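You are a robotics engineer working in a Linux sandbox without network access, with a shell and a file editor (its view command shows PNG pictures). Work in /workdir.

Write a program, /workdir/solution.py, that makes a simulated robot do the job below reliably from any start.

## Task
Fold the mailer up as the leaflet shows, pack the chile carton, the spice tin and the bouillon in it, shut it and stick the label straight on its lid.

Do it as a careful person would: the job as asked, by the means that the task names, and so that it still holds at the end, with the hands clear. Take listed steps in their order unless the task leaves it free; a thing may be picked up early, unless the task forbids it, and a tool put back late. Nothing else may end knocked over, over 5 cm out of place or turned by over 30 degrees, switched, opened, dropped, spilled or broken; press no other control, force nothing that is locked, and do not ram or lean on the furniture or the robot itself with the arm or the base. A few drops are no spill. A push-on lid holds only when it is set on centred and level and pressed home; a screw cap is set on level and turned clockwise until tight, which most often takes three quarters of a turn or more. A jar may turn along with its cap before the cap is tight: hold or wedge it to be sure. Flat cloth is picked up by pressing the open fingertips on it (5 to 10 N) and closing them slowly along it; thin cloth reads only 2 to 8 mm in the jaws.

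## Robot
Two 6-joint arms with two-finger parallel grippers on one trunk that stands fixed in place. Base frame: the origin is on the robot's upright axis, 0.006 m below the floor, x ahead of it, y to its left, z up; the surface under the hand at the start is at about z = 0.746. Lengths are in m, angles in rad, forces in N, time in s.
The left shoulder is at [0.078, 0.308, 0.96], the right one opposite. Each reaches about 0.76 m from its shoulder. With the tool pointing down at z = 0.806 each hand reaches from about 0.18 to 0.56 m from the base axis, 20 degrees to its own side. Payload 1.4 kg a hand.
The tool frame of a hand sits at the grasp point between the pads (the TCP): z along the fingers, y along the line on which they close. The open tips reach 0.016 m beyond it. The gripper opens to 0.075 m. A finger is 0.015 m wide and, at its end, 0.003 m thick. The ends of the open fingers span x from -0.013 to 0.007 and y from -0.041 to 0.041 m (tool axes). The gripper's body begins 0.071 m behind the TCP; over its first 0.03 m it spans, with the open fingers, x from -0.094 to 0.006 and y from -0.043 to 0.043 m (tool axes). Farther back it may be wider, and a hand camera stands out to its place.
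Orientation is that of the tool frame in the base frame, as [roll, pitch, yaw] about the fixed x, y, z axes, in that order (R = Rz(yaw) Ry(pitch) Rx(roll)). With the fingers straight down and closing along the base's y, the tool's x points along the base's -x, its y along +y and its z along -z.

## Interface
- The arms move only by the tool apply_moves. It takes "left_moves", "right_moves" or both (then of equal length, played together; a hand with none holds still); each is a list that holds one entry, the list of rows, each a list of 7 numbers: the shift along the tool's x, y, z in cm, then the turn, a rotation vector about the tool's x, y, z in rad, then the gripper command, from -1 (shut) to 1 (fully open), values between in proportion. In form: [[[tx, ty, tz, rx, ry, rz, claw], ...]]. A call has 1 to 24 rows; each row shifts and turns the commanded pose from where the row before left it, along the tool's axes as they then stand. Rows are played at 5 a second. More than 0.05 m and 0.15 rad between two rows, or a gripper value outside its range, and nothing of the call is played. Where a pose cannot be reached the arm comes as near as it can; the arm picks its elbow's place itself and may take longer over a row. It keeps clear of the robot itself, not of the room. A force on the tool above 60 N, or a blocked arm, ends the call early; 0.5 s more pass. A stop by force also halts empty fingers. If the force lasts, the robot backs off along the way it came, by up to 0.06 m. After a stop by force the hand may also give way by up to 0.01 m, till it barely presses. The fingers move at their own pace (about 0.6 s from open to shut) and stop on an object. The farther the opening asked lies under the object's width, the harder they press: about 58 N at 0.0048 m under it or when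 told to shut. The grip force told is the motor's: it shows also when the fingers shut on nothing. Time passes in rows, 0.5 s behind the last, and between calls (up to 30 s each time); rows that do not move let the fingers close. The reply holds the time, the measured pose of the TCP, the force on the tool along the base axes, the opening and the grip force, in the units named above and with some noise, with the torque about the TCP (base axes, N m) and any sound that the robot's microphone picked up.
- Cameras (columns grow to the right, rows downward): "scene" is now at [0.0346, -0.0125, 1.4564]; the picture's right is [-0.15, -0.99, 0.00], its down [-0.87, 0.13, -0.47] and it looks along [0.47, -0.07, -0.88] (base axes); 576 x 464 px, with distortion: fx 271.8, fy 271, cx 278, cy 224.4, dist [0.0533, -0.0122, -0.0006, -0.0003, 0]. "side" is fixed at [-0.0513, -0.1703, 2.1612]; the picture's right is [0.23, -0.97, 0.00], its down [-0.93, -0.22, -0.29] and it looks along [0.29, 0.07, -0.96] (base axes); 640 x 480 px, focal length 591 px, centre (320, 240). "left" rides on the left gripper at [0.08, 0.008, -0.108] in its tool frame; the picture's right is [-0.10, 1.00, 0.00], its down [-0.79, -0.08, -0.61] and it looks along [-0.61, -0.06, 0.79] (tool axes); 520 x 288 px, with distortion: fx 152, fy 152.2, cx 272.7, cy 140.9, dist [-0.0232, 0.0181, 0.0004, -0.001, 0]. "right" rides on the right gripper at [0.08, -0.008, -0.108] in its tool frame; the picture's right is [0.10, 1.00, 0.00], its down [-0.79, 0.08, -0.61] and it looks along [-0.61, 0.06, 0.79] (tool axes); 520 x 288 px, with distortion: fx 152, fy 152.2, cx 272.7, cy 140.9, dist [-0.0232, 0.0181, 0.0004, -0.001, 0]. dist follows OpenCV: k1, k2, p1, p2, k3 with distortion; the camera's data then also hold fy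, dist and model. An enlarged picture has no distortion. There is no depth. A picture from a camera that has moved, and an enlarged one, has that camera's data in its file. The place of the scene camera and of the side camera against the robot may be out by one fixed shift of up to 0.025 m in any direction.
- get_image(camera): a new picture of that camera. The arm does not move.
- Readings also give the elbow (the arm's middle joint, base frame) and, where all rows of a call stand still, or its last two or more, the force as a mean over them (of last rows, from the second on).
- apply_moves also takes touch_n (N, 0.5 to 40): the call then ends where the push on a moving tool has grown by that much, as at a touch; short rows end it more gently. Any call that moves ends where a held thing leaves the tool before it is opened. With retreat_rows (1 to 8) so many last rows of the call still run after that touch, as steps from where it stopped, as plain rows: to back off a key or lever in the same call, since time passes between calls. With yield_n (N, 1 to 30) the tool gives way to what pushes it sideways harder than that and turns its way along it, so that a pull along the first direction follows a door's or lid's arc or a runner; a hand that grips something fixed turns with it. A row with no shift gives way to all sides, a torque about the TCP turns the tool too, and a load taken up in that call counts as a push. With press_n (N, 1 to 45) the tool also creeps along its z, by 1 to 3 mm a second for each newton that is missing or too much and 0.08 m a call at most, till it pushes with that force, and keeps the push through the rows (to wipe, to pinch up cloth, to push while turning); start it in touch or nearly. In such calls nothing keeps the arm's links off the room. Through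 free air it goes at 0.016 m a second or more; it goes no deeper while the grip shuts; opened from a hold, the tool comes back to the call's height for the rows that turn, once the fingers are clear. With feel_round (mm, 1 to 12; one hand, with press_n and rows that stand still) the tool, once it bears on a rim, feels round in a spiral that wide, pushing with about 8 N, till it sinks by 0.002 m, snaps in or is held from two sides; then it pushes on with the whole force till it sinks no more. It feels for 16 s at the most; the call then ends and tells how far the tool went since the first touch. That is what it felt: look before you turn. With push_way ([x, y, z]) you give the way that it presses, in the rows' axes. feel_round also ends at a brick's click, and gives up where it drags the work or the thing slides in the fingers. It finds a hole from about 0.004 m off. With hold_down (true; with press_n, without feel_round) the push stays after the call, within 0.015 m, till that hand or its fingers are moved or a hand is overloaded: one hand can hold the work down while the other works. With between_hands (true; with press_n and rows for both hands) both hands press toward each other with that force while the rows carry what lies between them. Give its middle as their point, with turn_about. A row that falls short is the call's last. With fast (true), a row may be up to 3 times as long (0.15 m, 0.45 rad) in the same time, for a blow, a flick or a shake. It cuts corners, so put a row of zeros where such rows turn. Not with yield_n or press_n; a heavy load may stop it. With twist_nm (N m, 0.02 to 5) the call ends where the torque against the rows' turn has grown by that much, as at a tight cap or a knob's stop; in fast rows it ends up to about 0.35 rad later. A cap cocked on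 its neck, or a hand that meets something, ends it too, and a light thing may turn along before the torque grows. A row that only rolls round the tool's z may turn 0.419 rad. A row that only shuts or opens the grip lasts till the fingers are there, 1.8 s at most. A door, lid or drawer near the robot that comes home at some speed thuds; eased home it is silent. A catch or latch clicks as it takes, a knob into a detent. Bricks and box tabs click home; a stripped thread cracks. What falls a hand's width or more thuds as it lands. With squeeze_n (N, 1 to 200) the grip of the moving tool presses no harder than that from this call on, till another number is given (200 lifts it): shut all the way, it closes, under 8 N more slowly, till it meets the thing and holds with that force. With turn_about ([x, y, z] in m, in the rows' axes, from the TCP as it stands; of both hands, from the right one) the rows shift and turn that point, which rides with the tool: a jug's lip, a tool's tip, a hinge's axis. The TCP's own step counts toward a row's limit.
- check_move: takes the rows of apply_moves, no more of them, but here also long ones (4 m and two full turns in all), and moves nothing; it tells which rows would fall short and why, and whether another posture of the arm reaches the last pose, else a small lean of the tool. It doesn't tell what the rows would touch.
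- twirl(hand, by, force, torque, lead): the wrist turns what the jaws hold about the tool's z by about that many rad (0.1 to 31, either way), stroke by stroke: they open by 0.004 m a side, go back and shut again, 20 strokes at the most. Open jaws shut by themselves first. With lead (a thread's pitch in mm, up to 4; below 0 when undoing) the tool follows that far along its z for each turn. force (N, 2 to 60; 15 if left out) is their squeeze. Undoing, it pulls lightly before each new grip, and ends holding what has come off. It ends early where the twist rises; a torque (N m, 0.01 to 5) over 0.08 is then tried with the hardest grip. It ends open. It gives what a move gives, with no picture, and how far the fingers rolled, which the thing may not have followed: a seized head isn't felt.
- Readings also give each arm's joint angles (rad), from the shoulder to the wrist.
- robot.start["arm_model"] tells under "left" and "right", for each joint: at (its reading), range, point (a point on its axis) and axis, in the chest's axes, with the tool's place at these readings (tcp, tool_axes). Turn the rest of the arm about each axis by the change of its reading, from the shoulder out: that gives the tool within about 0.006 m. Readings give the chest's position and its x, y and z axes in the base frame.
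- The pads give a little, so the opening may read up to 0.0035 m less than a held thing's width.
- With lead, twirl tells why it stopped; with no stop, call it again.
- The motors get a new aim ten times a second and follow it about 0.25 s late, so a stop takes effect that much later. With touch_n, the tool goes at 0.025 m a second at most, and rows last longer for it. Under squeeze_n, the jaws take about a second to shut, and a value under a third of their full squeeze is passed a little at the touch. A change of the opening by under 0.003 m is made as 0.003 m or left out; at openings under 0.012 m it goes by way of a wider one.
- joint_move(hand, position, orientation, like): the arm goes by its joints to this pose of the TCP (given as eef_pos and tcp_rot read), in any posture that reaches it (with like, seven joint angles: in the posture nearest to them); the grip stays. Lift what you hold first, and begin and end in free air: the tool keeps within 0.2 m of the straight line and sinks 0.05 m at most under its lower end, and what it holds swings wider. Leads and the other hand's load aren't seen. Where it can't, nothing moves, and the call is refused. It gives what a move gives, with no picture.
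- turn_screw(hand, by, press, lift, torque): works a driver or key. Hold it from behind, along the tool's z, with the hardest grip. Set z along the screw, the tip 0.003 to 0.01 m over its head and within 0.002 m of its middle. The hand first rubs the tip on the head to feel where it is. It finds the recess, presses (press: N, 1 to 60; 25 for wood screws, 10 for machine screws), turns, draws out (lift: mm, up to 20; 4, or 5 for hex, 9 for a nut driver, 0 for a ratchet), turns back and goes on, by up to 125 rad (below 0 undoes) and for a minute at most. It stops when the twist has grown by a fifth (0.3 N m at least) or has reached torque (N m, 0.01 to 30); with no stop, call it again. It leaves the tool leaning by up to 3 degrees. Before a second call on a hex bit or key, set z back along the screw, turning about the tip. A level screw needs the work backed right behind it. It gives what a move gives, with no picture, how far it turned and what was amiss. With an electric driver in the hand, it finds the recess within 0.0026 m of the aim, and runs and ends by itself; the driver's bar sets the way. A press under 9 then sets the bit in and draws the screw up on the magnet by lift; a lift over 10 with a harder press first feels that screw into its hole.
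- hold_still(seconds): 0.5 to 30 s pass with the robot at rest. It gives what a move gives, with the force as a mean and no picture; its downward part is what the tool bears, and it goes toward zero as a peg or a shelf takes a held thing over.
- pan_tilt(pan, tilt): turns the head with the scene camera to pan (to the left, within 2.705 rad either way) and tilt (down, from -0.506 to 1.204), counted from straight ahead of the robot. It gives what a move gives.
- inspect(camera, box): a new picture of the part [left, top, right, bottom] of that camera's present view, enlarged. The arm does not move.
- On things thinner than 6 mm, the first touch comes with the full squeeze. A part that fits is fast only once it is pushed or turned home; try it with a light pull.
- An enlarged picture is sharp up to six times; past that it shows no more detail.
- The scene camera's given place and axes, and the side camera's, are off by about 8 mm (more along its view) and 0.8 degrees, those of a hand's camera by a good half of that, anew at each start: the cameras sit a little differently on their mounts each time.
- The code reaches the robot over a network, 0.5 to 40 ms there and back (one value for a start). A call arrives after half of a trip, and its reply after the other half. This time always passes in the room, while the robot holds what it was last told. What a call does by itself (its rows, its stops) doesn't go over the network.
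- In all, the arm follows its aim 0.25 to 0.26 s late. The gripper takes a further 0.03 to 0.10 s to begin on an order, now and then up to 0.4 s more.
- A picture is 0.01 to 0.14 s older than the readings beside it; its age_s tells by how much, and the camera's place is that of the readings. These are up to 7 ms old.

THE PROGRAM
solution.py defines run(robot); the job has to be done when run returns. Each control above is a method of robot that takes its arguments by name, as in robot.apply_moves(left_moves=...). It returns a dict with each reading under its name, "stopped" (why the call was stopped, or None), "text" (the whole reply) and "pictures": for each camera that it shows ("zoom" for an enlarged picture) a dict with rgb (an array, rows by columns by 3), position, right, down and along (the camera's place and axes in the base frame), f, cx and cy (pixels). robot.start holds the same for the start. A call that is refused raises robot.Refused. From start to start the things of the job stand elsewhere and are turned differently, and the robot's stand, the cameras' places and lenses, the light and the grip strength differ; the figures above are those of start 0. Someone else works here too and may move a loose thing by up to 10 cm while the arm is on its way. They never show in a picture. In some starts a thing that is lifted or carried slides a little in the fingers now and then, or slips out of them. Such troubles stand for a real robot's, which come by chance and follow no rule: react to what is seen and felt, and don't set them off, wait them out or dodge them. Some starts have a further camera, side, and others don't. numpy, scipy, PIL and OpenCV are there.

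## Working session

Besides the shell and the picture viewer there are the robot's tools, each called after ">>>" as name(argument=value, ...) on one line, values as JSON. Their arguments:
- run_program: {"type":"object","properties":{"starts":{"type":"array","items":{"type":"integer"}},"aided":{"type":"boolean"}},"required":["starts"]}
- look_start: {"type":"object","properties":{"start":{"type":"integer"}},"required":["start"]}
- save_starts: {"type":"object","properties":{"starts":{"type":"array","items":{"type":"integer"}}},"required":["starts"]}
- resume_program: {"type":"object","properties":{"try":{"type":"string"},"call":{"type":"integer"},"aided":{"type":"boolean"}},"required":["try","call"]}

Start 0 reads:
time: 0.0
left_eef_pos: [0.2876, 0.4216, 0.9585]
left_tcp_rot: [3.141, -0.014, -3.131]
left_force: [0.5, -0.5, 1.0]
left_torque: [-0.02, 0.0, -0.01]
left_grip_width: 0.075
left_grip_force: 0.1
left_joint angles: [-0.419, 0.112, 0.0, 1.796, 1.246, 1.576, -0.408]
left_elbow: [0.1051, 0.32, 1.2219]
right_eef_pos: [0.331, -0.2116, 0.9599]
right_tcp_rot: [3.131, -0.007, -3.135]
right_force: [0.3, -1.1, -0.2]
right_torque: [0.01, -0.01, 0.02]
right_grip_width: 0.075
right_grip_force: 0.0
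right_joint angles: [0.269, 0.216, 0.0, 1.667, 1.262, 1.559, 0.262]
right_elbow: [0.1339, -0.2801, 1.2181]
chest position: [-0.0002, -0.0001, 0.96]
chest axes: [[1.0, -0.0005, 0.0], [0.0005, 1.0, 0.0], [0.0, 0.0, 1.0]]
head pan, tilt: [-0.154, 1.077]
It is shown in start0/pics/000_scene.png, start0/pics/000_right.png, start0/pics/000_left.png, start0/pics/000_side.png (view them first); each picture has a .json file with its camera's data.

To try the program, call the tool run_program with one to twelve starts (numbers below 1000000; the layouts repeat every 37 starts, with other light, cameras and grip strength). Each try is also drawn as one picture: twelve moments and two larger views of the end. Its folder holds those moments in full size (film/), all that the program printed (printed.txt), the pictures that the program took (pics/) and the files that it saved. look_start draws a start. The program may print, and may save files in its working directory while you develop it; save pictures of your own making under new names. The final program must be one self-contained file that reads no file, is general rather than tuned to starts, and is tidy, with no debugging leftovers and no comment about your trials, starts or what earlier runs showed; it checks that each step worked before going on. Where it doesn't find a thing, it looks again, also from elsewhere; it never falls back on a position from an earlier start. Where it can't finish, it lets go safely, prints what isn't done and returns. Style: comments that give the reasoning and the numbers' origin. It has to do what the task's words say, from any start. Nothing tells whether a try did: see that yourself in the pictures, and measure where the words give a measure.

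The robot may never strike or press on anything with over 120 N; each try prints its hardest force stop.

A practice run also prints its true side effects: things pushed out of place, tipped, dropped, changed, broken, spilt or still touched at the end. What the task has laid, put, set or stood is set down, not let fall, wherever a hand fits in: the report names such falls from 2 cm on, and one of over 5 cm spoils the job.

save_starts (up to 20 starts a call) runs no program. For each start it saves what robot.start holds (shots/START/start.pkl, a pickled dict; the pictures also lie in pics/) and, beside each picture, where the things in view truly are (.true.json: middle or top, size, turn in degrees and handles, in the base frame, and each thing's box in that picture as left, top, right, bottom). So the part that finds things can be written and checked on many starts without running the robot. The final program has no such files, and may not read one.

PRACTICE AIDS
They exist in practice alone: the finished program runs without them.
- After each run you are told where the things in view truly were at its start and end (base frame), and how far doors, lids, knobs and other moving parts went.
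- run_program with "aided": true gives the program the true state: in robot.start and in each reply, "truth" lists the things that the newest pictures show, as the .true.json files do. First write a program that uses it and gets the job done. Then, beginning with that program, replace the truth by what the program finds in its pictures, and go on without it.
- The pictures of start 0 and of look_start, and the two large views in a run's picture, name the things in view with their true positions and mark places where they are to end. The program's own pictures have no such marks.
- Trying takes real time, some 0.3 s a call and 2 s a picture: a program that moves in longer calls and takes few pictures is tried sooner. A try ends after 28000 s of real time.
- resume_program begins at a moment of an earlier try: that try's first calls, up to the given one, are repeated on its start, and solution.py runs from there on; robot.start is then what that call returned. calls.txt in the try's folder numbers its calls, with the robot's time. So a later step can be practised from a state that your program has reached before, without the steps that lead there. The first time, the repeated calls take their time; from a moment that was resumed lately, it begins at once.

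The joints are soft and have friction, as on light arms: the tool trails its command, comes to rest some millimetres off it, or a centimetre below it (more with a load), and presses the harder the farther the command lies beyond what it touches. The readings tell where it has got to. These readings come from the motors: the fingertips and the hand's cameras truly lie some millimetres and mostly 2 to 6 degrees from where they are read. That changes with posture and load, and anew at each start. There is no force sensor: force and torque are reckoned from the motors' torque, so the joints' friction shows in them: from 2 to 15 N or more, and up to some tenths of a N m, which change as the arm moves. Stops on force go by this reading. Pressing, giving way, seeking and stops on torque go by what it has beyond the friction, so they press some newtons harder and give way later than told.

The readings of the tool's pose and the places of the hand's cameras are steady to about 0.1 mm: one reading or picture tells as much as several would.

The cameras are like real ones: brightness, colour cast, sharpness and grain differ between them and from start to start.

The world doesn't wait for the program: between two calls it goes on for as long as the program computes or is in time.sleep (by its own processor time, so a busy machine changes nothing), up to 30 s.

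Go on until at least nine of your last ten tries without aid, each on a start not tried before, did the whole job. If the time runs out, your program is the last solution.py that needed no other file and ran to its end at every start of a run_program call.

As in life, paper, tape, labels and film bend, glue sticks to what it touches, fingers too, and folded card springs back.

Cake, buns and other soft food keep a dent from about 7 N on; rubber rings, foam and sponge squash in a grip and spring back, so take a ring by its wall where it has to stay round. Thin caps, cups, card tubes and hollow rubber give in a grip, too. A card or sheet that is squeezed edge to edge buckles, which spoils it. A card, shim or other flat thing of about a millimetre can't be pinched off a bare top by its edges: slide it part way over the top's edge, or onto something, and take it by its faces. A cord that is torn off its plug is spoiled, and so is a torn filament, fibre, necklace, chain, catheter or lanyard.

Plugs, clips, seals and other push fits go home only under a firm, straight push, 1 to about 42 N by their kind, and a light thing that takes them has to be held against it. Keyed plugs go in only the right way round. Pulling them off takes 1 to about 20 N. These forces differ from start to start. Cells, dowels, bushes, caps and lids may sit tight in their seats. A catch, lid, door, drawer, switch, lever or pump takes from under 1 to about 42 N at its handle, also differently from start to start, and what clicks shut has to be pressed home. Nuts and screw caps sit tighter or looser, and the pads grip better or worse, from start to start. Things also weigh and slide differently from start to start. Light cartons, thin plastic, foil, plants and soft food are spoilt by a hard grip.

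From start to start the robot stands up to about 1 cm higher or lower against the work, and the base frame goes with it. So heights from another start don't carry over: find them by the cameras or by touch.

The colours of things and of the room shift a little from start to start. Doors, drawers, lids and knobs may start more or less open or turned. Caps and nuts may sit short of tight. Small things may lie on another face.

```bash
cd /workdir; ls -laR . | head -60; cat start0/pics/*.json; nproc; free -g
```

```text
.:
total 16
drwxr-xr-x  4 agent agent 4096 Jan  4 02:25 .
drwxr-xr-x 22 root  root  4096 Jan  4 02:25 ..
drwxr-xr-x  2 agent agent 4096 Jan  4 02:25 pics
drwxr-xr-x  3 agent agent 4096 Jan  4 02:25 start0

./pics:
total 8
drwxr-xr-x 2 agent agent 4096 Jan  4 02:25 .
drwxr-xr-x 4 agent agent 4096 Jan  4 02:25 ..

./start0:
total 12
drwxr-xr-x 3 agent agent 4096 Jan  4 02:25 .
drwxr-xr-x 4 agent agent 4096 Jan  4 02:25 ..
drwxr-xr-x 2 agent agent 4096 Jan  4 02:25 pics

./start0/pics:
total 1312
drwxr-xr-x 2 agent agent   4096 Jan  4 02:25 .
drwxr-xr-x 3 agent agent   4096 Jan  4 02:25 ..
-rw-r--r-- 1 agent agent    275 Jan  1  1970 000_left.json
-rw-r--r-- 1 agent agent 243194 Jan  1  1970 000_left.png
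-rw-r--r-- 1 agent agent    275 Jan  1  1970 000_right.json
-rw-r--r-- 1 agent agent 194877 Jan  1  1970 000_right.png
-rw-r--r-- 1 agent agent    280 Jan  1  1970 000_scene.json
-rw-r--r-- 1 agent agent 407926 Jan  1  1970 000_scene.png
-rw-r--r-- 1 agent agent    199 Jan  1  1970 000_side.json
-rw-r--r-- 1 agent agent 466726 Jan  1  1970 000_side.png
{"position": [0.2104, 0.429, 1.0665], "right": [0.087, 0.9962, -0.0026], "down": [0.7962, -0.068, 0.6012], "along": [0.5988, -0.0543, -0.7991], "f": 152.0, "cx": 272.7, "cy": 140.9, "fy": 152.2, "dist": [-0.0232, 0.0181, 0.0004, -0.001, 0], "model": "radial", "age_s": 0.052}{"position": [0.2523, -0.2217, 1.0681], "right": [-0.1041, 0.9946, 0.009], "down": [0.7908, 0.0773, 0.6071], "along": [0.6031, 0.0703, -0.7946], "f": 152.0, "cx": 272.7, "cy": 140.9, "fy": 152.2, "dist": [-0.0232, 0.0181, 0.0004, -0.001, 0], "model": "radial", "age_s": 0.04}{"position": [0.0346, -0.0125, 1.4564], "right": [-0.1528, -0.9883, 0.0], "down": [-0.8698, 0.1345, -0.4748], "along": [0.4692, -0.0725, -0.8801], "f": 271.8, "cx": 278.0, "cy": 224.4, "fy": 271.0, "dist": [0.0533, -0.0122, -0.0006, -0.0003, 0], "model": "radial", "age_s": 0.031}{"position": [-0.0513, -0.1703, 2.1612], "right": [0.2294, -0.9733, 0.0], "down": [-0.9305, -0.2193, -0.2935], "along": [0.2857, 0.0673, -0.956], "f": 591.0, "cx": 320.0, "cy": 240.0, "age_s": 0.065}2
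               total        used        free      shared  buff/cache   available
Mem:               3           0           3           0           0           3
Swap:              0           0           0
```

View /workdir/start0/pics/000_scene.png

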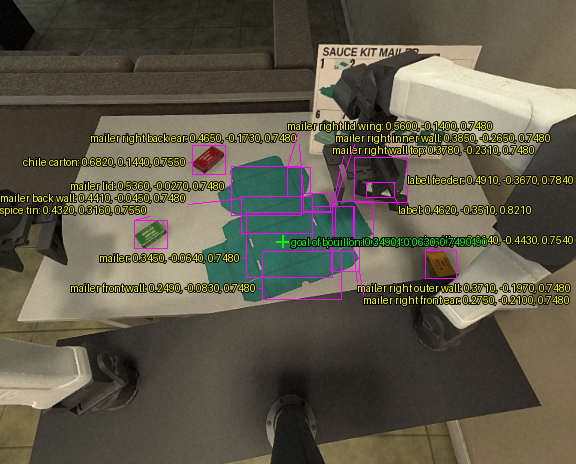

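View /workdir/start0/pics/000_side.png

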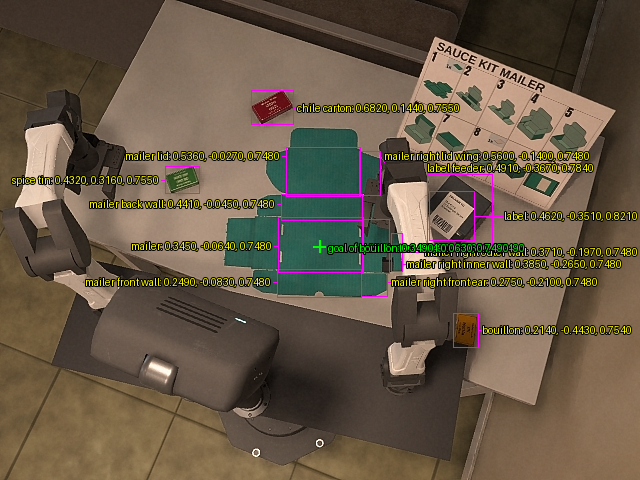

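View /workdir/start0/pics/000_left.png

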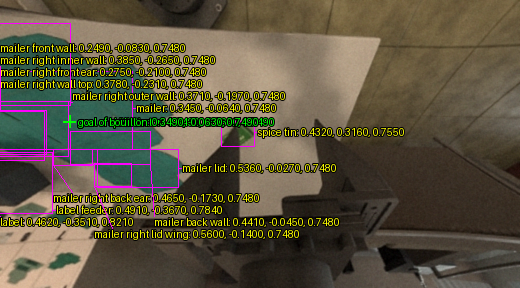

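View /workdir/start0/pics/000_right.png

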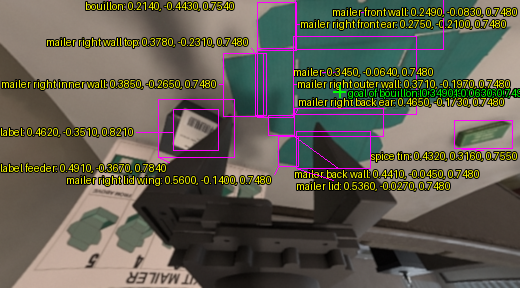

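>>> save_starts(starts=[0,1,2,3,4,5,6,7,8,9,10,11,12,13,14,15,16,17,18,19])

```text
shots/0: start.pkl, pics/000_scene.true.json, pics/000_right.true.json, pics/000_left.true.json, pics/000_side.true.json
shots/1: start.pkl, pics/000_scene.true.json, pics/000_right.true.json, pics/000_left.true.json, pics/000_side.true.json
shots/2: start.pkl, pics/000_scene.true.json, pics/000_right.true.json, pics/000_left.true.json, pics/000_side.true.json
shots/3: start.pkl, pics/000_scene.true.json, pics/000_right.true.json, pics/000_left.true.json, pics/000_side.true.json
shots/4: start.pkl, pics/000_scene.true.json, pics/000_right.true.json, pics/000_left.true.json, pics/000_side.true.json
shots/5: start.pkl, pics/000_scene.true.json, pics/000_right.true.json, pics/000_left.true.json, pics/000_side.true.json
shots/6: start.pkl, pics/000_scene.true.json, pics/000_right.true.json, pics/000_left.true.json, pics/000_side.true.json
shots/7: start.pkl, pics/000_scene.true.json, pics/000_right.true.json, pics/000_left.true.json, pics/000_side.true.json
shots/8: start.pkl, pics/000_scene.true.json, pics/000_right.true.json, pics/000_left.true.json, pics/000_side.true.json
shots/9: start.pkl, pics/000_scene.true.json, pics/000_right.true.json, pics/000_left.true.json, pics/000_side.true.json
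shots/10: start.pkl, pics/000_scene.true.json, pics/000_right.true.json, pics/000_left.true.json, pics/000_side.true.json
shots/11: start.pkl, pics/000_scene.true.json, pics/000_right.true.json, pics/000_left.true.json, pics/000_side.true.json
shots/12: start.pkl, pics/000_scene.true.json, pics/000_right.true.json, pics/000_left.true.json, pics/000_side.true.json
shots/13: start.pkl, pics/000_scene.true.json, pics/000_right.true.json, pics/000_left.true.json, pics/000_side.true.json
shots/14: start.pkl, pics/000_scene.true.json, pics/000_right.true.json, pics/000_left.true.json, pics/000_side.true.json
shots/15: start.pkl, pics/000_scene.true.json, pics/000_right.true.json, pics/000_left.true.json, pics/000_side.true.json
shots/16: start.pkl, pics/000_scene.true.json, pics/000_right.true.json, pics/000_left.true.json, pics/000_side.true.json
shots/17: start.pkl, pics/000_scene.true.json, pics/000_right.true.json, pics/000_left.true.json, pics/000_side.true.json
shots/18: start.pkl, pics/000_scene.true.json, pics/000_right.true.json, pics/000_left.true.json, pics/000_side.true.json
shots/19: start.pkl, pics/000_scene.true.json, pics/000_right.true.json, pics/000_left.true.json, pics/000_side.true.json
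```

>>> save_starts(starts=[20,21,22,23,24,25,26,27,28,29,30,31,32,33,34,35,36])

```text
shots/20: start.pkl, pics/000_scene.true.json, pics/000_right.true.json, pics/000_left.true.json, pics/000_side.true.json
shots/21: start.pkl, pics/000_scene.true.json, pics/000_right.true.json, pics/000_left.true.json, pics/000_side.true.json
shots/22: start.pkl, pics/000_scene.true.json, pics/000_right.true.json, pics/000_left.true.json, pics/000_side.true.json
shots/23: start.pkl, pics/000_scene.true.json, pics/000_right.true.json, pics/000_left.true.json, pics/000_side.true.json
shots/24: start.pkl, pics/000_scene.true.json, pics/000_right.true.json, pics/000_left.true.json, pics/000_side.true.json
shots/25: start.pkl, pics/000_scene.true.json, pics/000_right.true.json, pics/000_left.true.json, pics/000_side.true.json
shots/26: start.pkl, pics/000_scene.true.json, pics/000_right.true.json, pics/000_left.true.json, pics/000_side.true.json
shots/27: start.pkl, pics/000_scene.true.json, pics/000_right.true.json, pics/000_left.true.json, pics/000_side.true.json
shots/28: start.pkl, pics/000_scene.true.json, pics/000_right.true.json, pics/000_left.true.json, pics/000_side.true.json
shots/29: start.pkl, pics/000_scene.true.json, pics/000_right.true.json, pics/000_left.true.json, pics/000_side.true.json
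shots/30: start.pkl, pics/000_scene.true.json, pics/000_right.true.json, pics/000_left.true.json, pics/000_side.true.json
shots/31: start.pkl, pics/000_scene.true.json, pics/000_right.true.json, pics/000_left.true.json, pics/000_side.true.json
shots/32: start.pkl, pics/000_scene.true.json, pics/000_right.true.json, pics/000_left.true.json, pics/000_side.true.json
shots/33: start.pkl, pics/000_scene.true.json, pics/000_right.true.json, pics/000_left.true.json, pics/000_side.true.json
shots/34: start.pkl, pics/000_scene.true.json, pics/000_right.true.json, pics/000_left.true.json, pics/000_side.true.json
shots/35: start.pkl, pics/000_scene.true.json, pics/000_right.true.json, pics/000_left.true.json, pics/000_side.true.json
shots/36: start.pkl, pics/000_scene.true.json, pics/000_right.true.json, pics/000_left.true.json, pics/000_side.true.json
```

```bash
cd /workdir; ls shots/0 shots/0/pics; cat shots/0/pics/000_side.true.json; echo; python3 -c "
import pickle
s=pickle.load(open('shots/0/start.pkl','rb'))
for k,v in s.items():
    if k!='pictures': print(k, v)
for k,v in s['pictures'].items(): print(k,{a:(b if a!='rgb' else b.shape) for a,b in v.items()})
"; python3 -c "import cv2, scipy, numpy; print(cv2.__version__, scipy.__version__, numpy.__version__)"; pip list 2>/dev/null
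```

```text
shots/0:
pics
start.pkl

shots/0/pics:
000_left.json
000_left.png
000_left.true.json
000_right.json
000_right.png
000_right.true.json
000_scene.json
000_scene.png
000_scene.true.json
000_side.json
000_side.png
000_side.true.json
{"time_s": 0.0, "things": [{"name": "mailer", "centre": [0.345, -0.064, 0.748], "size": [0.206, 0.133, 0.003], "yaw": -79.0, "tilt": 0, "foot_top_z": [0.746, 0.749], "box": [278, 217, 363, 272]}, {"name": "chile carton", "centre": [0.682, 0.144, 0.755], "size": [0.095, 0.052, 0.018], "yaw": -46.0, "tilt": 0, "foot_top_z": [0.746, 0.764], "box": [251, 90, 293, 124]}, {"name": "mailer inside", "top": [0.349, -0.063, 0.749], "size": [0.162, 0.106], "yaw": -79.0}, {"name": "spice tin", "centre": [0.432, 0.316, 0.755], "size": [0.075, 0.048, 0.017], "yaw": 124.0, "tilt": 0, "foot_top_z": [0.746, 0.763], "box": [165, 166, 199, 193]}, {"name": "bouillon", "centre": [0.214, -0.443, 0.754], "size": [0.07, 0.046, 0.016], "yaw": -178.0, "tilt": 0, "foot_top_z": [0.746, 0.762], "box": [453, 313, 478, 347]}, {"name": "label", "centre": [0.462, -0.351, 0.821], "size": [0.07, 0.1, 0.0], "yaw": -117.0, "tilt": 0, "foot_top_z": [0.82, 0.822], "box": [429, 191, 474, 240]}, {"name": "mailer right outer wall", "centre": [0.371, -0.197, 0.748], "moves": "turns", "axis": [-0.98, -0.19, 0.0], "pivot": [0.365, -0.166, 0.748], "now": 0.0, "shut_open": [90.0, 0.0], "box": [362, 219, 389, 273]}, {"name": "mailer right wall top", "centre": [0.378, -0.231, 0.748], "moves": "turns", "axis": [-0.98, -0.19, 0.0], "pivot": [0.377, -0.227, 0.748], "now": 0.0, "shut_open": [90.0, 0.0]}, {"name": "mailer right front ear", "centre": [0.275, -0.21, 0.748], "handles": [[0.284, -0.234, 0.748]], "moves": "turns", "axis": [-0.98, -0.19, 0.0], "pivot": [0.268, -0.181, 0.748],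 "now": -0.0, "shut_open": [90.0, 0.0], "box": [361, 273, 387, 296]}, {"name": "mailer right inner wall", "centre": [0.385, -0.265, 0.748], "handles": [[0.389, -0.287, 0.748]], "moves": "turns", "axis": [-0.98, -0.19, 0.0], "pivot": [0.379, -0.234, 0.748], "now": 0.0, "shut_open": [90.0, 0.0], "box": [391, 233, 402, 271]}, {"name": "mailer right back ear", "centre": [0.465, -0.173, 0.748], "handles": [[0.466, -0.198, 0.748]], "moves": "turns", "axis": [-0.98, -0.19, 0.0], "pivot": [0.461, -0.143, 0.748], "now": 0.0, "shut_open": [90.0, 0.0]}, {"name": "mailer front wall", "centre": [0.249, -0.083, 0.748], "moves": "turns", "axis": [-0.19, 0.98, 0.0], "pivot": [0.28, -0.077, 0.748], "now": 0.0, "shut_open": [90.0, 0.0], "box": [277, 269, 361, 297]}, {"name": "label feeder", "centre": [0.491, -0.367, 0.784], "size": [0.12, 0.118, 0.075], "yaw": -117.0, "tilt": 0, "foot_top_z": [0.746, 0.821], "box": [427, 174, 492, 244]}, {"name": "mailer back wall", "centre": [0.441, -0.045, 0.748], "moves": "turns", "axis": [0.19, -0.98, 0.0], "pivot": [0.41, -0.051, 0.748], "now": -0.0, "shut_open": [90.0, 0.0], "box": [281, 194, 362, 220]}, {"name": "mailer right lid wing", "centre": [0.56, -0.14, 0.748], "handles": [[0.578, -0.159, 0.748]], "moves": "turns", "axis": [-0.98, -0.19, 0.0], "pivot": [0.552, -0.117, 0.748], "now": 0.0, "shut_open": [90.0, 0.0], "box": [359, 151, 380, 195]}, {"name": "mailer lid", "centre": [0.536, -0.027, 0.748], "moves": "turns", "axis": [0.19, -0.98, 0.0], "pivot": [0.472, -0.039, 0.748], "now": -0.0, "shut_open": [90.0, 0.0], "box": [286, 147, 360, 196]}]}
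stopped None
text time: 0.0
left_eef_pos: [0.2876, 0.4216, 0.9585]
left_tcp_rot: [3.141, -0.014, -3.131]
left_force: [0.5, -0.5, 1.0]
left_torque: [-0.02, 0.0, -0.01]
left_grip_width: 0.075
left_grip_force: 0.1
left_joint angles: [-0.419, 0.112, 0.0, 1.796, 1.246, 1.576, -0.408]
left_elbow: [0.1051, 0.32, 1.2219]
right_eef_pos: [0.331, -0.2116, 0.9599]
right_tcp_rot: [3.131, -0.007, -3.135]
right_force: [0.3, -1.1, -0.2]
right_torque: [0.01, -0.01, 0.02]
right_grip_width: 0.075
right_grip_force: 0.0
right_joint angles: [0.269, 0.216, 0.0, 1.667, 1.262, 1.559, 0.262]
right_elbow: [0.1339, -0.2801, 1.2181]
chest position: [-0.0002, -0.0001, 0.96]
chest axes: [[1.0, -0.0005, 0.0], [0.0005, 1.0, 0.0], [0.0, 0.0, 1.0]]
head pan, tilt: [-0.154, 1.077]
time 0.0
left_eef_pos [0.2876, 0.4216, 0.9585]
left_tcp_rot [3.141, -0.014, -3.131]
left_force [0.5, -0.5, 1.0]
left_torque [-0.02, 0.0, -0.01]
left_grip_width 0.075
left_grip_force 0.1
left_joint angles [-0.419, 0.112, 0.0, 1.796, 1.246, 1.576, -0.408]
left_elbow [0.1051, 0.32, 1.2219]
right_eef_pos [0.331, -0.2116, 0.9599]
right_tcp_rot [3.131, -0.007, -3.135]
right_force [0.3, -1.1, -0.2]
right_torque [0.01, -0.01, 0.02]
right_grip_width 0.075
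right_grip_force 0.0
right_joint angles [0.269, 0.216, 0.0, 1.667, 1.262, 1.559, 0.262]
right_elbow [0.1339, -0.2801, 1.2181]
chest position [-0.0002, -0.0001, 0.96]
chest axes [[1.0, -0.0005, 0.0], [0.0005, 1.0, 0.0], [0.0, 0.0, 1.0]]
head pan, tilt [-0.154, 1.077]
arm_model {'left': {'at': [-0.41975, 0.11118, 0.0, 1.79594, 1.24617, 1.57673, -0.40876], 'range': [[-2.58309, 3.01942], [-1.53589, 2.05949], [0.0, 0.0], [0.03491, 3.05433], [-1.53589, 1.53589], [0.03491, 3.10669], [-2.05949, 2.05949]], 'point': [[0.06, 0.3, -0.0409], [0.0783, 0.3081, 0.0], [0.0783, 0.3081, 0.0], [0.105, 0.3201, 0.2624], [0.3343, 0.4224, 0.2381], [0.3696, 0.4381, 0.1637], [0.333, 0.4221, 0.1288]], 'axis': [[0.0, 0.0, -1.0], [-0.4075, 0.9132, 0.0], [0.0, 0.0, 0.0], [-0.4075, 0.9132, 0.0], [-0.4075, 0.9132, 0.0], [0.9132, 0.4075, -0.0118], [0.0132, -0.0007, 0.9999]], 'slides': [False, False, False, False, False, False, False], 'tcp': [0.2873, 0.4217, -0.0016], 'tool_axes': [[-0.9999, -0.011, 0.0132], [-0.011, 0.9999, 0.0008], [-0.0132, 0.0007, -0.9999]]}, 'right': {'at': [0.26878, 0.2166, 0.0, 1.66644, 1.26205, 1.5591, 0.26215], 'range': [[-2.58309, 3.01942], [-1.53589, 2.05949], [0.0, 0.0], [0.03491, 3.05433], [-1.53589, 1.53589], [0.03491, 3.10669], [-2.05949, 2.05949]], 'point': [[0.06, -0.3, -0.0409], [0.0793, -0.2947, 0.0], [0.0793, -0.2947, 0.0], [0.134, -0.2796, 0.2578], [0.3765, -0.2128, 0.2397], [0.4144, -0.2024, 0.1655], [0.3761, -0.2125, 0.1304]], 'axis': [[0.0, 0.0, 1.0], [-0.2656, 0.9641, 0.0], [0.0, 0.0, 0.0], [-0.2656, 0.9641, 0.0], [-0.2656, 0.9641, 0.0], [-0.9641, -0.2656, 0.0035], [-0.0064, 0.0103, -0.9999]], 'slides': [False, False, False, False, False, False, False], 'tcp': [0.3312, -0.2115, -0.0003], 'tool_axes': [[-1.0, -0.0067, 0.0064], [-0.0067, 0.9999, 0.0103], [-0.0064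, 0.0103, -0.9999]]}}
scene {'position': array([ 0.0346, -0.0125,  1.4564]), 'right': array([-0.1528, -0.9883,  0.    ]), 'down': array([-0.8698,  0.1345, -0.4748]), 'along': array([ 0.4692, -0.0725, -0.8801]), 'f': 271.8, 'cx': 278.0, 'cy': 224.4, 'fy': 271.0, 'dist': array([ 0.0533, -0.0122, -0.0006, -0.0003,  0.    ]), 'model': 'radial', 'age_s': 0.031, 'rgb': (464, 576, 3)}
right {'position': array([ 0.2523, -0.2217,  1.0681]), 'right': array([-0.1041,  0.9946,  0.009 ]), 'down': array([0.7908, 0.0773, 0.6071]), 'along': array([ 0.6031,  0.0703, -0.7946]), 'f': 152.0, 'cx': 272.7, 'cy': 140.9, 'fy': 152.2, 'dist': array([-0.0232,  0.0181,  0.0004, -0.001 ,  0.    ]), 'model': 'radial', 'age_s': 0.04, 'rgb': (288, 520, 3)}
left {'position': array([0.2104, 0.429 , 1.0665]), 'right': array([ 0.087 ,  0.9962, -0.0026]), 'down': array([ 0.7962, -0.068 ,  0.6012]), 'along': array([ 0.5988, -0.0543, -0.7991]), 'f': 152.0, 'cx': 272.7, 'cy': 140.9, 'fy': 152.2, 'dist': array([-0.0232,  0.0181,  0.0004, -0.001 ,  0.    ]), 'model': 'radial', 'age_s': 0.052, 'rgb': (288, 520, 3)}
side {'position': array([-0.0513, -0.1703,  2.1612]), 'right': array([ 0.2294, -0.9733,  0.    ]), 'down': array([-0.9305, -0.2193, -0.2935]), 'along': array([ 0.2857,  0.0673, -0.956 ]), 'f': 591.0, 'cx': 320.0, 'cy': 240.0, 'age_s': 0.065, 'rgb': (480, 640, 3)}
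4.12.0 1.16.1 2.3.5
```

```bash
cd /workdir; mkdir -p tmp; cat > tmp/summ.py <<'E'
import json,glob,pickle,numpy as np
from PIL import Image
for s in range(37):
    th={}
    for f in glob.glob(f'shots/{s}/pics/*.true.json'):
        for t in json.load(open(f))['things']: th[t['name']]=t
    st=pickle.load(open(f'shots/{s}/start.pkl','rb'))
    print(s, list(st['pictures']), st['left_eef_pos'], st['right_eef_pos'])
    for n in ['mailer','chile carton','spice tin','bouillon','label','label feeder']:
        if n in th: print('    ',n,th[n]['centre'],th[n]['size'],th[n]['yaw'],th[n]['tilt'])
    print('    others',[n for n in th if not n.startswith('mailer') and n not in ['chile carton','spice tin','bouillon','label','label feeder']])
E
python3 tmp/summ.py; python3 - <<'E'
from PIL import Image
for k in range(3):
    W=Image.new('RGB',(1920,1440))
    for i in range(9):
        W.paste(Image.open(f'/workdir/shots/{k*9+i}/pics/000_side.png'),(640*(i%3),480*(i//3)))
    W.save(f'/workdir/tmp/side{k}.png')
E
```

```text
0 ['scene', 'right', 'left', 'side'] [0.2876, 0.4216, 0.9585] [0.331, -0.2116, 0.9599]
     mailer [0.345, -0.064, 0.748] [0.206, 0.133, 0.003] -79.0 0
     chile carton [0.682, 0.144, 0.755] [0.095, 0.052, 0.018] -46.0 0
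     spice tin [0.432, 0.316, 0.755] [0.075, 0.048, 0.017] 124.0 0
     bouillon [0.214, -0.443, 0.754] [0.07, 0.046, 0.016] -178.0 0
     label [0.462, -0.351, 0.821] [0.07, 0.1, 0.0] -117.0 0
     label feeder [0.491, -0.367, 0.784] [0.12, 0.118, 0.075] -117.0 0
    others []
1 ['scene', 'right', 'left', 'side'] [0.3138, 0.1058, 0.957] [0.3033, -0.1364, 0.9766]
     mailer [0.351, 0.022, 0.744] [0.206, 0.133, 0.003] -116.0 0
     chile carton [0.589, 0.367, 0.752] [0.095, 0.052, 0.018] -75.0 0
     spice tin [0.375, 0.31, 0.751] [0.075, 0.048, 0.017] 1.0 0
     bouillon [0.383, -0.323, 0.751] [0.07, 0.046, 0.016] -140.0 0
     label [0.541, -0.413, 0.818] [0.07, 0.1, 0.0] -105.0 0
    others []
2 ['scene', 'right', 'left', 'side'] [0.3265, 0.2225, 0.9946] [0.256, -0.0839, 1.0094]
     mailer [0.295, 0.038, 0.735] [0.206, 0.133, 0.003] -84.0 0
     chile carton [0.447, 0.318, 0.742] [0.095, 0.052, 0.018] 68.0 0
     spice tin [0.385, 0.435, 0.742] [0.075, 0.048, 0.017] -30.0 0
     bouillon [0.219, -0.286, 0.741] [0.07, 0.046, 0.016] -83.0 0
     label [0.351, -0.324, 0.809] [0.07, 0.1, 0.0] -75.0 0
    others []
3 ['scene', 'right', 'left', 'side'] [0.3111, 0.3618, 0.9535] [0.2661, -0.2904, 1.0212]
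     mailer [0.264, -0.157, 0.743] [0.206, 0.133, 0.003] -106.0 0
     chile carton [0.394, 0.353, 0.751] [0.095, 0.052, 0.018] 133.0 0
     spice tin [0.463, 0.015, 0.75] [0.075, 0.048, 0.017] 75.0 0
     bouillon [0.232, -0.517, 0.75] [0.07, 0.046, 0.016] -138.0 0
     label [0.369, -0.452, 0.817] [0.07, 0.1, 0.0] -81.0 0
     label feeder [0.402, -0.447, 0.779] [0.12, 0.118, 0.075] -81.0 0
    others []
4 ['scene', 'right', 'left', 'side'] [0.2719, 0.0299, 0.9508] [0.3203, -0.3279, 1.0219]
     mailer [0.448, -0.158, 0.737] [0.206, 0.133, 0.003] -106.0 0
     chile carton [0.517, 0.203, 0.744] [0.095, 0.052, 0.018] -83.0 0
     spice tin [0.409, 0.162, 0.744] [0.075, 0.048, 0.017] -115.0 0
     bouillon [0.311, -0.468, 0.743] [0.07, 0.046, 0.016] -2.0 0
     label [0.435, -0.486, 0.81] [0.07, 0.1, 0.0] -89.0 0
     label feeder [0.468, -0.485, 0.773] [0.12, 0.118, 0.075] -89.0 0
    others []
5 ['scene', 'right', 'left', 'side'] [0.2714, 0.0179, 0.9584] [0.306, -0.2491, 0.9556]
     mailer [0.236, -0.09, 0.744] [0.206, 0.133, 0.003] -95.0 0
     chile carton [0.23, 0.244, 0.752] [0.095, 0.052, 0.018] -124.0 0
     spice tin [0.444, 0.115, 0.751] [0.075, 0.048, 0.017] 58.0 0
     bouillon [0.212, -0.381, 0.751] [0.07, 0.046, 0.016] 74.0 0
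     label [0.455, -0.379, 0.818] [0.07, 0.1, 0.0] -76.0 0
    others []
6 ['scene', 'right', 'left', 'side'] [0.3306, 0.5157, 0.9499] [0.3166, -0.5296, 0.9499]
     mailer [0.342, -0.028, 0.736] [0.206, 0.133, 0.003] -97.0 0
     chile carton [0.58, 0.225, 0.744] [0.095, 0.052, 0.018] 132.0 0
     spice tin [0.355, 0.407, 0.743] [0.075, 0.048, 0.017] 123.0 0
     bouillon [0.559, -0.257, 0.743] [0.07, 0.046, 0.016] -155.0 0
     label [0.518, -0.376, 0.81] [0.07, 0.1, 0.0] -121.0 0
     label feeder [0.547, -0.393, 0.772] [0.12, 0.118, 0.075] -121.0 0
    others []
7 ['scene', 'right', 'left', 'side'] [0.2724, 0.0078, 0.948] [0.3694, -0.3486, 0.9444]
     mailer [0.356, -0.106, 0.733] [0.206, 0.133, 0.003] -80.0 0
     chile carton [0.309, 0.293, 0.74] [0.095, 0.052, 0.018] 145.0 0
     spice tin [0.391, 0.2, 0.74] [0.075, 0.048, 0.017] -5.0 0
     bouillon [0.332, -0.421, 0.739] [0.07, 0.046, 0.016] -73.0 0
     label [0.453, -0.48, 0.806] [0.07, 0.1, 0.0] -96.0 0
     label feeder [0.485, -0.483, 0.769] [0.12, 0.118, 0.075] -96.0 0
    others []
8 ['scene', 'right', 'left', 'side'] [0.3423, 0.1967, 0.9592] [0.3214, -0.0846, 0.9596]
     mailer [0.338, 0.047, 0.747] [0.206, 0.133, 0.003] -93.0 0
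     chile carton [0.56, 0.256, 0.755] [0.095, 0.052, 0.018] -10.0 0
     spice tin [0.43, 0.361, 0.754] [0.075, 0.048, 0.017] -42.0 0
     bouillon [0.234, -0.297, 0.754] [0.07, 0.046, 0.016] 14.0 0
     label [0.494, -0.244, 0.821] [0.07, 0.1, 0.0] -65.0 0
    others []
9 ['scene', 'right', 'left', 'side'] [0.3453, 0.1918, 0.9545] [0.2578, -0.0846, 0.9913]
     mailer [0.329, 0.009, 0.742] [0.206, 0.133, 0.003] -109.0 0
     chile carton [0.361, 0.333, 0.749] [0.095, 0.052, 0.018] -97.0 0
     spice tin [0.556, 0.405, 0.749] [0.075, 0.048, 0.017] 26.0 0
     bouillon [0.366, -0.309, 0.748] [0.07, 0.046, 0.016] 11.0 0
     label [0.469, -0.352, 0.816] [0.07, 0.1, 0.0] -92.0 0
    others []
10 ['scene', 'right', 'left', 'side'] [0.3144, 0.1033, 0.962] [0.3515, -0.1773, 0.9612]
     mailer [0.479, -0.002, 0.749] [0.206, 0.133, 0.003] 151.0 0
     chile carton [0.345, 0.25, 0.757] [0.095, 0.052, 0.018] -41.0 0
     spice tin [0.669, 0.293, 0.756] [0.075, 0.048, 0.017] 4.0 0
     bouillon [0.217, -0.362, 0.756] [0.07, 0.046, 0.016] 109.0 0
     label [0.385, -0.408, 0.823] [0.07, 0.1, 0.0] -105.0 0
    others []
11 ['scene', 'right', 'left', 'side'] [0.2574, 0.0907, 1.0104] [0.274, -0.1886, 1.0184]
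     mailer [0.34, -0.048, 0.747] [0.206, 0.133, 0.003] -64.0 0
     chile carton [0.499, 0.279, 0.754] [0.095, 0.052, 0.018] -67.0 0
     spice tin [0.27, 0.281, 0.754] [0.075, 0.048, 0.017] -158.0 0
     bouillon [0.55, -0.428, 0.753] [0.07, 0.046, 0.016] -12.0 0
     label [0.738, -0.384, 0.82] [0.07, 0.1, 0.0] -74.0 0
    others []
12 ['scene', 'right', 'left', 'side'] [0.3812, 0.2994, 0.9443] [0.2685, 0.0082, 0.9458]
     mailer [0.439, 0.187, 0.733] [0.206, 0.133, 0.003] 134.0 0
     chile carton [0.329, 0.496, 0.74] [0.095, 0.052, 0.018] -8.0 0
     spice tin [0.44, 0.47, 0.74] [0.075, 0.048, 0.017] 109.0 0
     bouillon [0.371, -0.165, 0.739] [0.07, 0.046, 0.016] -34.0 0
     label [0.51, -0.272, 0.806] [0.07, 0.1, 0.0] -93.0 0
    others []
13 ['scene', 'right', 'left', 'side'] [0.2726, 0.0077, 0.966] [0.3012, -0.2529, 0.9634]
     mailer [0.395, -0.138, 0.751] [0.206, 0.133, 0.003] -71.0 0
     chile carton [0.371, 0.175, 0.759] [0.095, 0.052, 0.018] 69.0 0
     spice tin [0.559, 0.202, 0.758] [0.075, 0.048, 0.017] -110.0 0
     bouillon [0.22, -0.5, 0.758] [0.07, 0.046, 0.016] -68.0 0
     label [0.412, -0.495, 0.825] [0.07, 0.1, 0.0] -74.0 0
    others []
14 ['scene', 'right', 'left', 'side'] [0.2692, 0.0445, 0.959] [0.2797, -0.2771, 0.9568]
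     mailer [0.27, -0.07, 0.746] [0.206, 0.133, 0.003] -66.0 0
     chile carton [0.349, 0.179, 0.753] [0.095, 0.052, 0.018] -92.0 0
     spice tin [0.288, 0.306, 0.753] [0.075, 0.048, 0.017] -123.0 0
     bouillon [0.218, -0.36, 0.752] [0.07, 0.046, 0.016] 101.0 0
     label [0.276, -0.51, 0.819] [0.07, 0.1, 0.0] -77.0 0
    others []
15 ['scene', 'right', 'left', 'side'] [0.2902, 0.1649, 0.9913] [0.3117, -0.1121, 0.9891]
     mailer [0.47, -0.027, 0.74] [0.206, 0.133, 0.003] -25.0 0
     chile carton [0.476, 0.396, 0.747] [0.095, 0.052, 0.018] -113.0 0
     spice tin [0.34, 0.439, 0.747] [0.075, 0.048, 0.017] 120.0 0
     bouillon [0.352, -0.271, 0.746] [0.07, 0.046, 0.016] -3.0 0
     label [0.455, -0.409, 0.813] [0.07, 0.1, 0.0] -74.0 0
    others []
16 ['scene', 'right', 'left', 'side'] [0.3377, 0.2032, 0.9465] [0.2669, -0.0668, 0.9936]
     mailer [0.371, 0.105, 0.735] [0.206, 0.133, 0.003] -95.0 0
     chile carton [0.435, 0.419, 0.743] [0.095, 0.052, 0.018] -131.0 0
     spice tin [0.624, 0.307, 0.742] [0.075, 0.048, 0.017] 166.0 0
     bouillon [0.426, -0.318, 0.742] [0.07, 0.046, 0.016] 159.0 0
     label [0.573, -0.254, 0.809] [0.07, 0.1, 0.0] -108.0 0
    others []
17 ['scene', 'right', 'left', 'side'] [0.3411, 0.5023, 0.9505] [0.3332, -0.2082, 0.9498]
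     mailer [0.476, -0.032, 0.738] [0.206, 0.133, 0.003] -47.0 0
     chile carton [0.714, 0.322, 0.745] [0.095, 0.052, 0.018] -65.0 0
     spice tin [0.523, 0.316, 0.745] [0.075, 0.048, 0.017] -147.0 0
     bouillon [0.456, -0.498, 0.744] [0.07, 0.046, 0.016] -79.0 0
     label [0.365, -0.308, 0.811] [0.07, 0.1, 0.0] -115.0 0
     label feeder [0.395, -0.322, 0.774] [0.12, 0.118, 0.075] -115.0 0
    others []
18 ['scene', 'right', 'left', 'side'] [0.3282, 0.5191, 0.9524] [0.3022, -0.1371, 1.006]
     mailer [0.347, -0.021, 0.737] [0.206, 0.133, 0.003] -84.0 0
     chile carton [0.549, 0.388, 0.745] [0.095, 0.052, 0.018] -94.0 0
     spice tin [0.448, 0.274, 0.744] [0.075, 0.048, 0.017] -118.0 0
     bouillon [0.464, -0.363, 0.744] [0.07, 0.046, 0.016] 106.0 0
     label [0.553, -0.284, 0.811] [0.07, 0.1, 0.0] -57.0 0
    others []
19 ['scene', 'right', 'left', 'side'] [0.2536, 0.4779, 0.9956] [0.2576, -0.0784, 1.009]
     mailer [0.323, 0.05, 0.733] [0.206, 0.133, 0.003] -109.0 0
     chile carton [0.702, 0.245, 0.741] [0.095, 0.052, 0.018] 44.0 0
     spice tin [0.459, 0.337, 0.74] [0.075, 0.048, 0.017] -64.0 0
     bouillon [0.259, -0.247, 0.74] [0.07, 0.046, 0.016] 8.0 0
     label [0.449, -0.305, 0.807] [0.07, 0.1, 0.0] -80.0 0
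    others []
20 ['scene', 'right', 'left', 'side'] [0.2856, 0.275, 0.9787] [0.2981, -0.4004, 0.9515]
     mailer [0.354, 0.152, 0.74] [0.206, 0.133, 0.003] -115.0 0
     chile carton [0.584, 0.41, 0.748] [0.095, 0.052, 0.018] 165.0 0
     spice tin [0.33, 0.445, 0.747] [0.075, 0.048, 0.017] 135.0 0
     bouillon [0.504, -0.155, 0.747] [0.07, 0.046, 0.016] 3.0 0
     label [0.516, -0.3, 0.814] [0.07, 0.1, 0.0] -114.0 0
     label feeder [0.546, -0.314, 0.776] [0.12, 0.118, 0.075] -114.0 0
    others []
21 ['scene', 'right', 'left', 'side'] [0.3109, 0.3675, 0.9594] [0.2869, -0.2693, 0.9961]
     mailer [0.472, -0.179, 0.751] [0.206, 0.133, 0.003] -35.0 0
     chile carton [0.587, 0.249, 0.758] [0.095, 0.052, 0.018] 72.0 0
     spice tin [0.358, 0.077, 0.758] [0.075, 0.048, 0.017] -148.0 0
     bouillon [0.275, -0.533, 0.757] [0.07, 0.046, 0.016] 30.0 0
     label [0.367, -0.599, 0.824] [0.07, 0.1, 0.0] -93.0 0
    others []
22 ['scene', 'right', 'left', 'side'] [0.3092, 0.2459, 1.0048] [0.2682, -0.0229, 0.9455]
     mailer [0.413, 0.104, 0.733] [0.206, 0.133, 0.003] -90.0 0
     chile carton [0.481, 0.43, 0.74] [0.095, 0.052, 0.018] -169.0 0
     spice tin [0.258, 0.355, 0.74] [0.075, 0.048, 0.017] -70.0 0
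     bouillon [0.316, -0.109, 0.739] [0.07, 0.046, 0.016] 106.0 0
     label [0.464, -0.331, 0.807] [0.07, 0.1, 0.0] -73.0 0
    others []
23 ['scene', 'right', 'left', 'side'] [0.3166, 0.1089, 0.9539] [0.2987, -0.1464, 0.98]
     mailer [0.355, -0.019, 0.742] [0.206, 0.133, 0.003] -105.0 0
     chile carton [0.556, 0.24, 0.749] [0.095, 0.052, 0.018] -11.0 0
     spice tin [0.421, 0.327, 0.749] [0.075, 0.048, 0.017] -164.0 0
     bouillon [0.315, -0.383, 0.748] [0.07, 0.046, 0.016] -107.0 0
     label [0.44, -0.399, 0.815] [0.07, 0.1, 0.0] -66.0 0
    others []
24 ['scene', 'right', 'left', 'side'] [0.3158, 0.0984, 0.9548] [0.3417, -0.1979, 0.9542]
     mailer [0.389, -0.027, 0.743] [0.206, 0.133, 0.003] -95.0 0
     chile carton [0.572, 0.176, 0.75] [0.095, 0.052, 0.018] -31.0 0
     spice tin [0.264, 0.213, 0.75] [0.075, 0.048, 0.017] 45.0 0
     bouillon [0.379, -0.413, 0.749] [0.07, 0.046, 0.016] 141.0 0
     label [0.483, -0.47, 0.816] [0.07, 0.1, 0.0] -101.0 0
    others []
25 ['scene', 'right', 'left', 'side'] [0.3012, 0.2926, 1.0178] [0.3817, -0.4294, 0.9479]
     mailer [0.301, 0.156, 0.737] [0.206, 0.133, 0.003] -76.0 0
     chile carton [0.51, 0.419, 0.744] [0.095, 0.052, 0.018] 38.0 0
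     spice tin [0.313, 0.478, 0.744] [0.075, 0.048, 0.017] 11.0 0
     bouillon [0.412, -0.332, 0.743] [0.07, 0.046, 0.016] -95.0 0
     label [0.545, -0.155, 0.81] [0.07, 0.1, 0.0] -40.0 0
    others []
26 ['scene', 'right', 'left', 'side'] [0.3529, 0.1764, 0.9517] [0.2998, -0.1437, 1.0087]
     mailer [0.365, -0.021, 0.74] [0.206, 0.133, 0.003] -47.0 0
     chile carton [0.57, 0.318, 0.748] [0.095, 0.052, 0.018] 170.0 0
     spice tin [0.334, 0.288, 0.747] [0.075, 0.048, 0.017] 146.0 0
     bouillon [0.266, -0.206, 0.747] [0.07, 0.046, 0.016] 60.0 0
     label [0.242, -0.361, 0.814] [0.07, 0.1, 0.0] -98.0 0
    others []
27 ['scene', 'right', 'left', 'side'] [0.3131, 0.1063, 0.9528] [0.3024, -0.1348, 0.9746]
     mailer [0.272, 0.034, 0.74] [0.206, 0.133, 0.003] -79.0 0
     chile carton [0.382, 0.287, 0.747] [0.095, 0.052, 0.018] -136.0 0
     spice tin [0.254, 0.35, 0.747] [0.075, 0.048, 0.017] -120.0 0
     bouillon [0.306, -0.375, 0.746] [0.07, 0.046, 0.016] 141.0 0
     label [0.497, -0.35, 0.813] [0.07, 0.1, 0.0] -113.0 0
    others []
28 ['scene', 'right', 'left', 'side'] [0.3175, 0.0942, 0.9457] [0.2872, -0.1679, 1.0049]
     mailer [0.306, -0.034, 0.732] [0.206, 0.133, 0.003] -51.0 0
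     chile carton [0.315, 0.368, 0.739] [0.095, 0.052, 0.018] 85.0 0
     spice tin [0.229, 0.258, 0.739] [0.075, 0.048, 0.017] 162.0 0
     bouillon [0.24, -0.261, 0.738] [0.07, 0.046, 0.016] -97.0 0
     label [0.425, -0.355, 0.806] [0.07, 0.1, 0.0] -48.0 0
    others []
29 ['scene', 'right', 'left', 'side'] [0.3013, 0.2578, 0.9611] [0.2923, -0.4107, 0.955]
     mailer [0.34, 0.146, 0.749] [0.206, 0.133, 0.003] -108.0 0
     chile carton [0.553, 0.369, 0.757] [0.095, 0.052, 0.018] 168.0 0
     spice tin [0.208, 0.477, 0.756] [0.075, 0.048, 0.017] 72.0 0
     bouillon [0.277, -0.385, 0.756] [0.07, 0.046, 0.016] 140.0 0
     label [0.497, -0.288, 0.823] [0.07, 0.1, 0.0] -67.0 0
     label feeder [0.528, -0.275, 0.785] [0.12, 0.118, 0.075] -67.0 0
    others []
30 ['scene', 'right', 'left', 'side'] [0.2705, 0.032, 0.9654] [0.3375, -0.2554, 0.9984]
     mailer [0.343, -0.086, 0.751] [0.206, 0.133, 0.003] -83.0 0
     chile carton [0.468, 0.16, 0.759] [0.095, 0.052, 0.018] 95.0 0
     spice tin [0.482, 0.327, 0.758] [0.075, 0.048, 0.017] 149.0 0
     bouillon [0.253, -0.402, 0.758] [0.07, 0.046, 0.016] -151.0 0
     label [0.43, -0.412, 0.825] [0.07, 0.1, 0.0] -102.0 0
    others []
31 ['scene', 'right', 'left', 'side'] [0.2988, 0.15, 0.9976] [0.3595, -0.1601, 0.9499]
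     mailer [0.431, -0.006, 0.738] [0.206, 0.133, 0.003] -78.0 0
     chile carton [0.421, 0.431, 0.745] [0.095, 0.052, 0.018] -58.0 0
     spice tin [0.374, 0.313, 0.745] [0.075, 0.048, 0.017] -20.0 0
     bouillon [0.228, -0.37, 0.744] [0.07, 0.046, 0.016] -90.0 0
     label [0.389, -0.405, 0.811] [0.07, 0.1, 0.0] -94.0 0
    others []
32 ['scene', 'right', 'left', 'side'] [0.3248, 0.0851, 0.9597] [0.2815, -0.1779, 1.0217]
     mailer [0.235, -0.034, 0.747] [0.206, 0.133, 0.003] -110.0 0
     chile carton [0.634, 0.126, 0.755] [0.095, 0.052, 0.018] -86.0 0
     spice tin [0.347, 0.286, 0.754] [0.075, 0.048, 0.017] 87.0 0
     bouillon [0.218, -0.401, 0.754] [0.07, 0.046, 0.016] -75.0 0
     label [0.335, -0.434, 0.821] [0.07, 0.1, 0.0] -117.0 0
    others []
33 ['scene', 'right', 'left', 'side'] [0.3095, 0.3009, 0.9584] [0.2686, 0.0022, 0.9598]
     mailer [0.257, 0.107, 0.747] [0.206, 0.133, 0.003] -87.0 0
     chile carton [0.297, 0.568, 0.754] [0.095, 0.052, 0.018] -107.0 0
     spice tin [0.222, 0.402, 0.754] [0.075, 0.048, 0.017] -86.0 0
     bouillon [0.3, -0.209, 0.753] [0.07, 0.046, 0.016] 1.0 0
     label [0.448, -0.101, 0.821] [0.07, 0.1, 0.0] -102.0 0
    others []
34 ['scene', 'right', 'left', 'side'] [0.3515, 0.1798, 0.9487] [0.3072, -0.1284, 0.9488]
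     mailer [0.271, 0.0, 0.736] [0.206, 0.133, 0.003] -124.0 0
     chile carton [0.261, 0.404, 0.744] [0.095, 0.052, 0.018] 169.0 0
     spice tin [0.36, 0.296, 0.743] [0.075, 0.048, 0.017] 112.0 0
     bouillon [0.281, -0.265, 0.743] [0.07, 0.046, 0.016] -102.0 0
     label [0.424, -0.329, 0.81] [0.07, 0.1, 0.0] -126.0 0
    others []
35 ['scene', 'right', 'left', 'side'] [0.2641, 0.056, 0.9677] [0.2534, -0.5888, 0.946]
     mailer [0.319, -0.077, 0.732] [0.206, 0.133, 0.003] -129.0 0
     chile carton [0.525, 0.228, 0.74] [0.095, 0.052, 0.018] -115.0 0
     spice tin [0.315, 0.189, 0.739] [0.075, 0.048, 0.017] 25.0 0
     bouillon [0.526, -0.418, 0.739] [0.07, 0.046, 0.016] 47.0 0
     label [0.338, -0.52, 0.806] [0.07, 0.1, 0.0] -81.0 0
     label feeder [0.371, -0.515, 0.768] [0.12, 0.118, 0.075] -81.0 0
    others []
36 ['scene', 'right', 'left', 'side'] [0.3386, 0.2025, 0.9542] [0.2541, -0.0944, 1.0057]
     mailer [0.363, 0.06, 0.742] [0.206, 0.133, 0.003] -86.0 0
     chile carton [0.309, 0.491, 0.75] [0.095, 0.052, 0.018] 40.0 0
     spice tin [0.334, 0.353, 0.749] [0.075, 0.048, 0.017] -178.0 0
     bouillon [0.344, -0.307, 0.749] [0.07, 0.046, 0.016] -44.0 0
     label [0.478, -0.368, 0.816] [0.07, 0.1, 0.0] -69.0 0
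    others []
```

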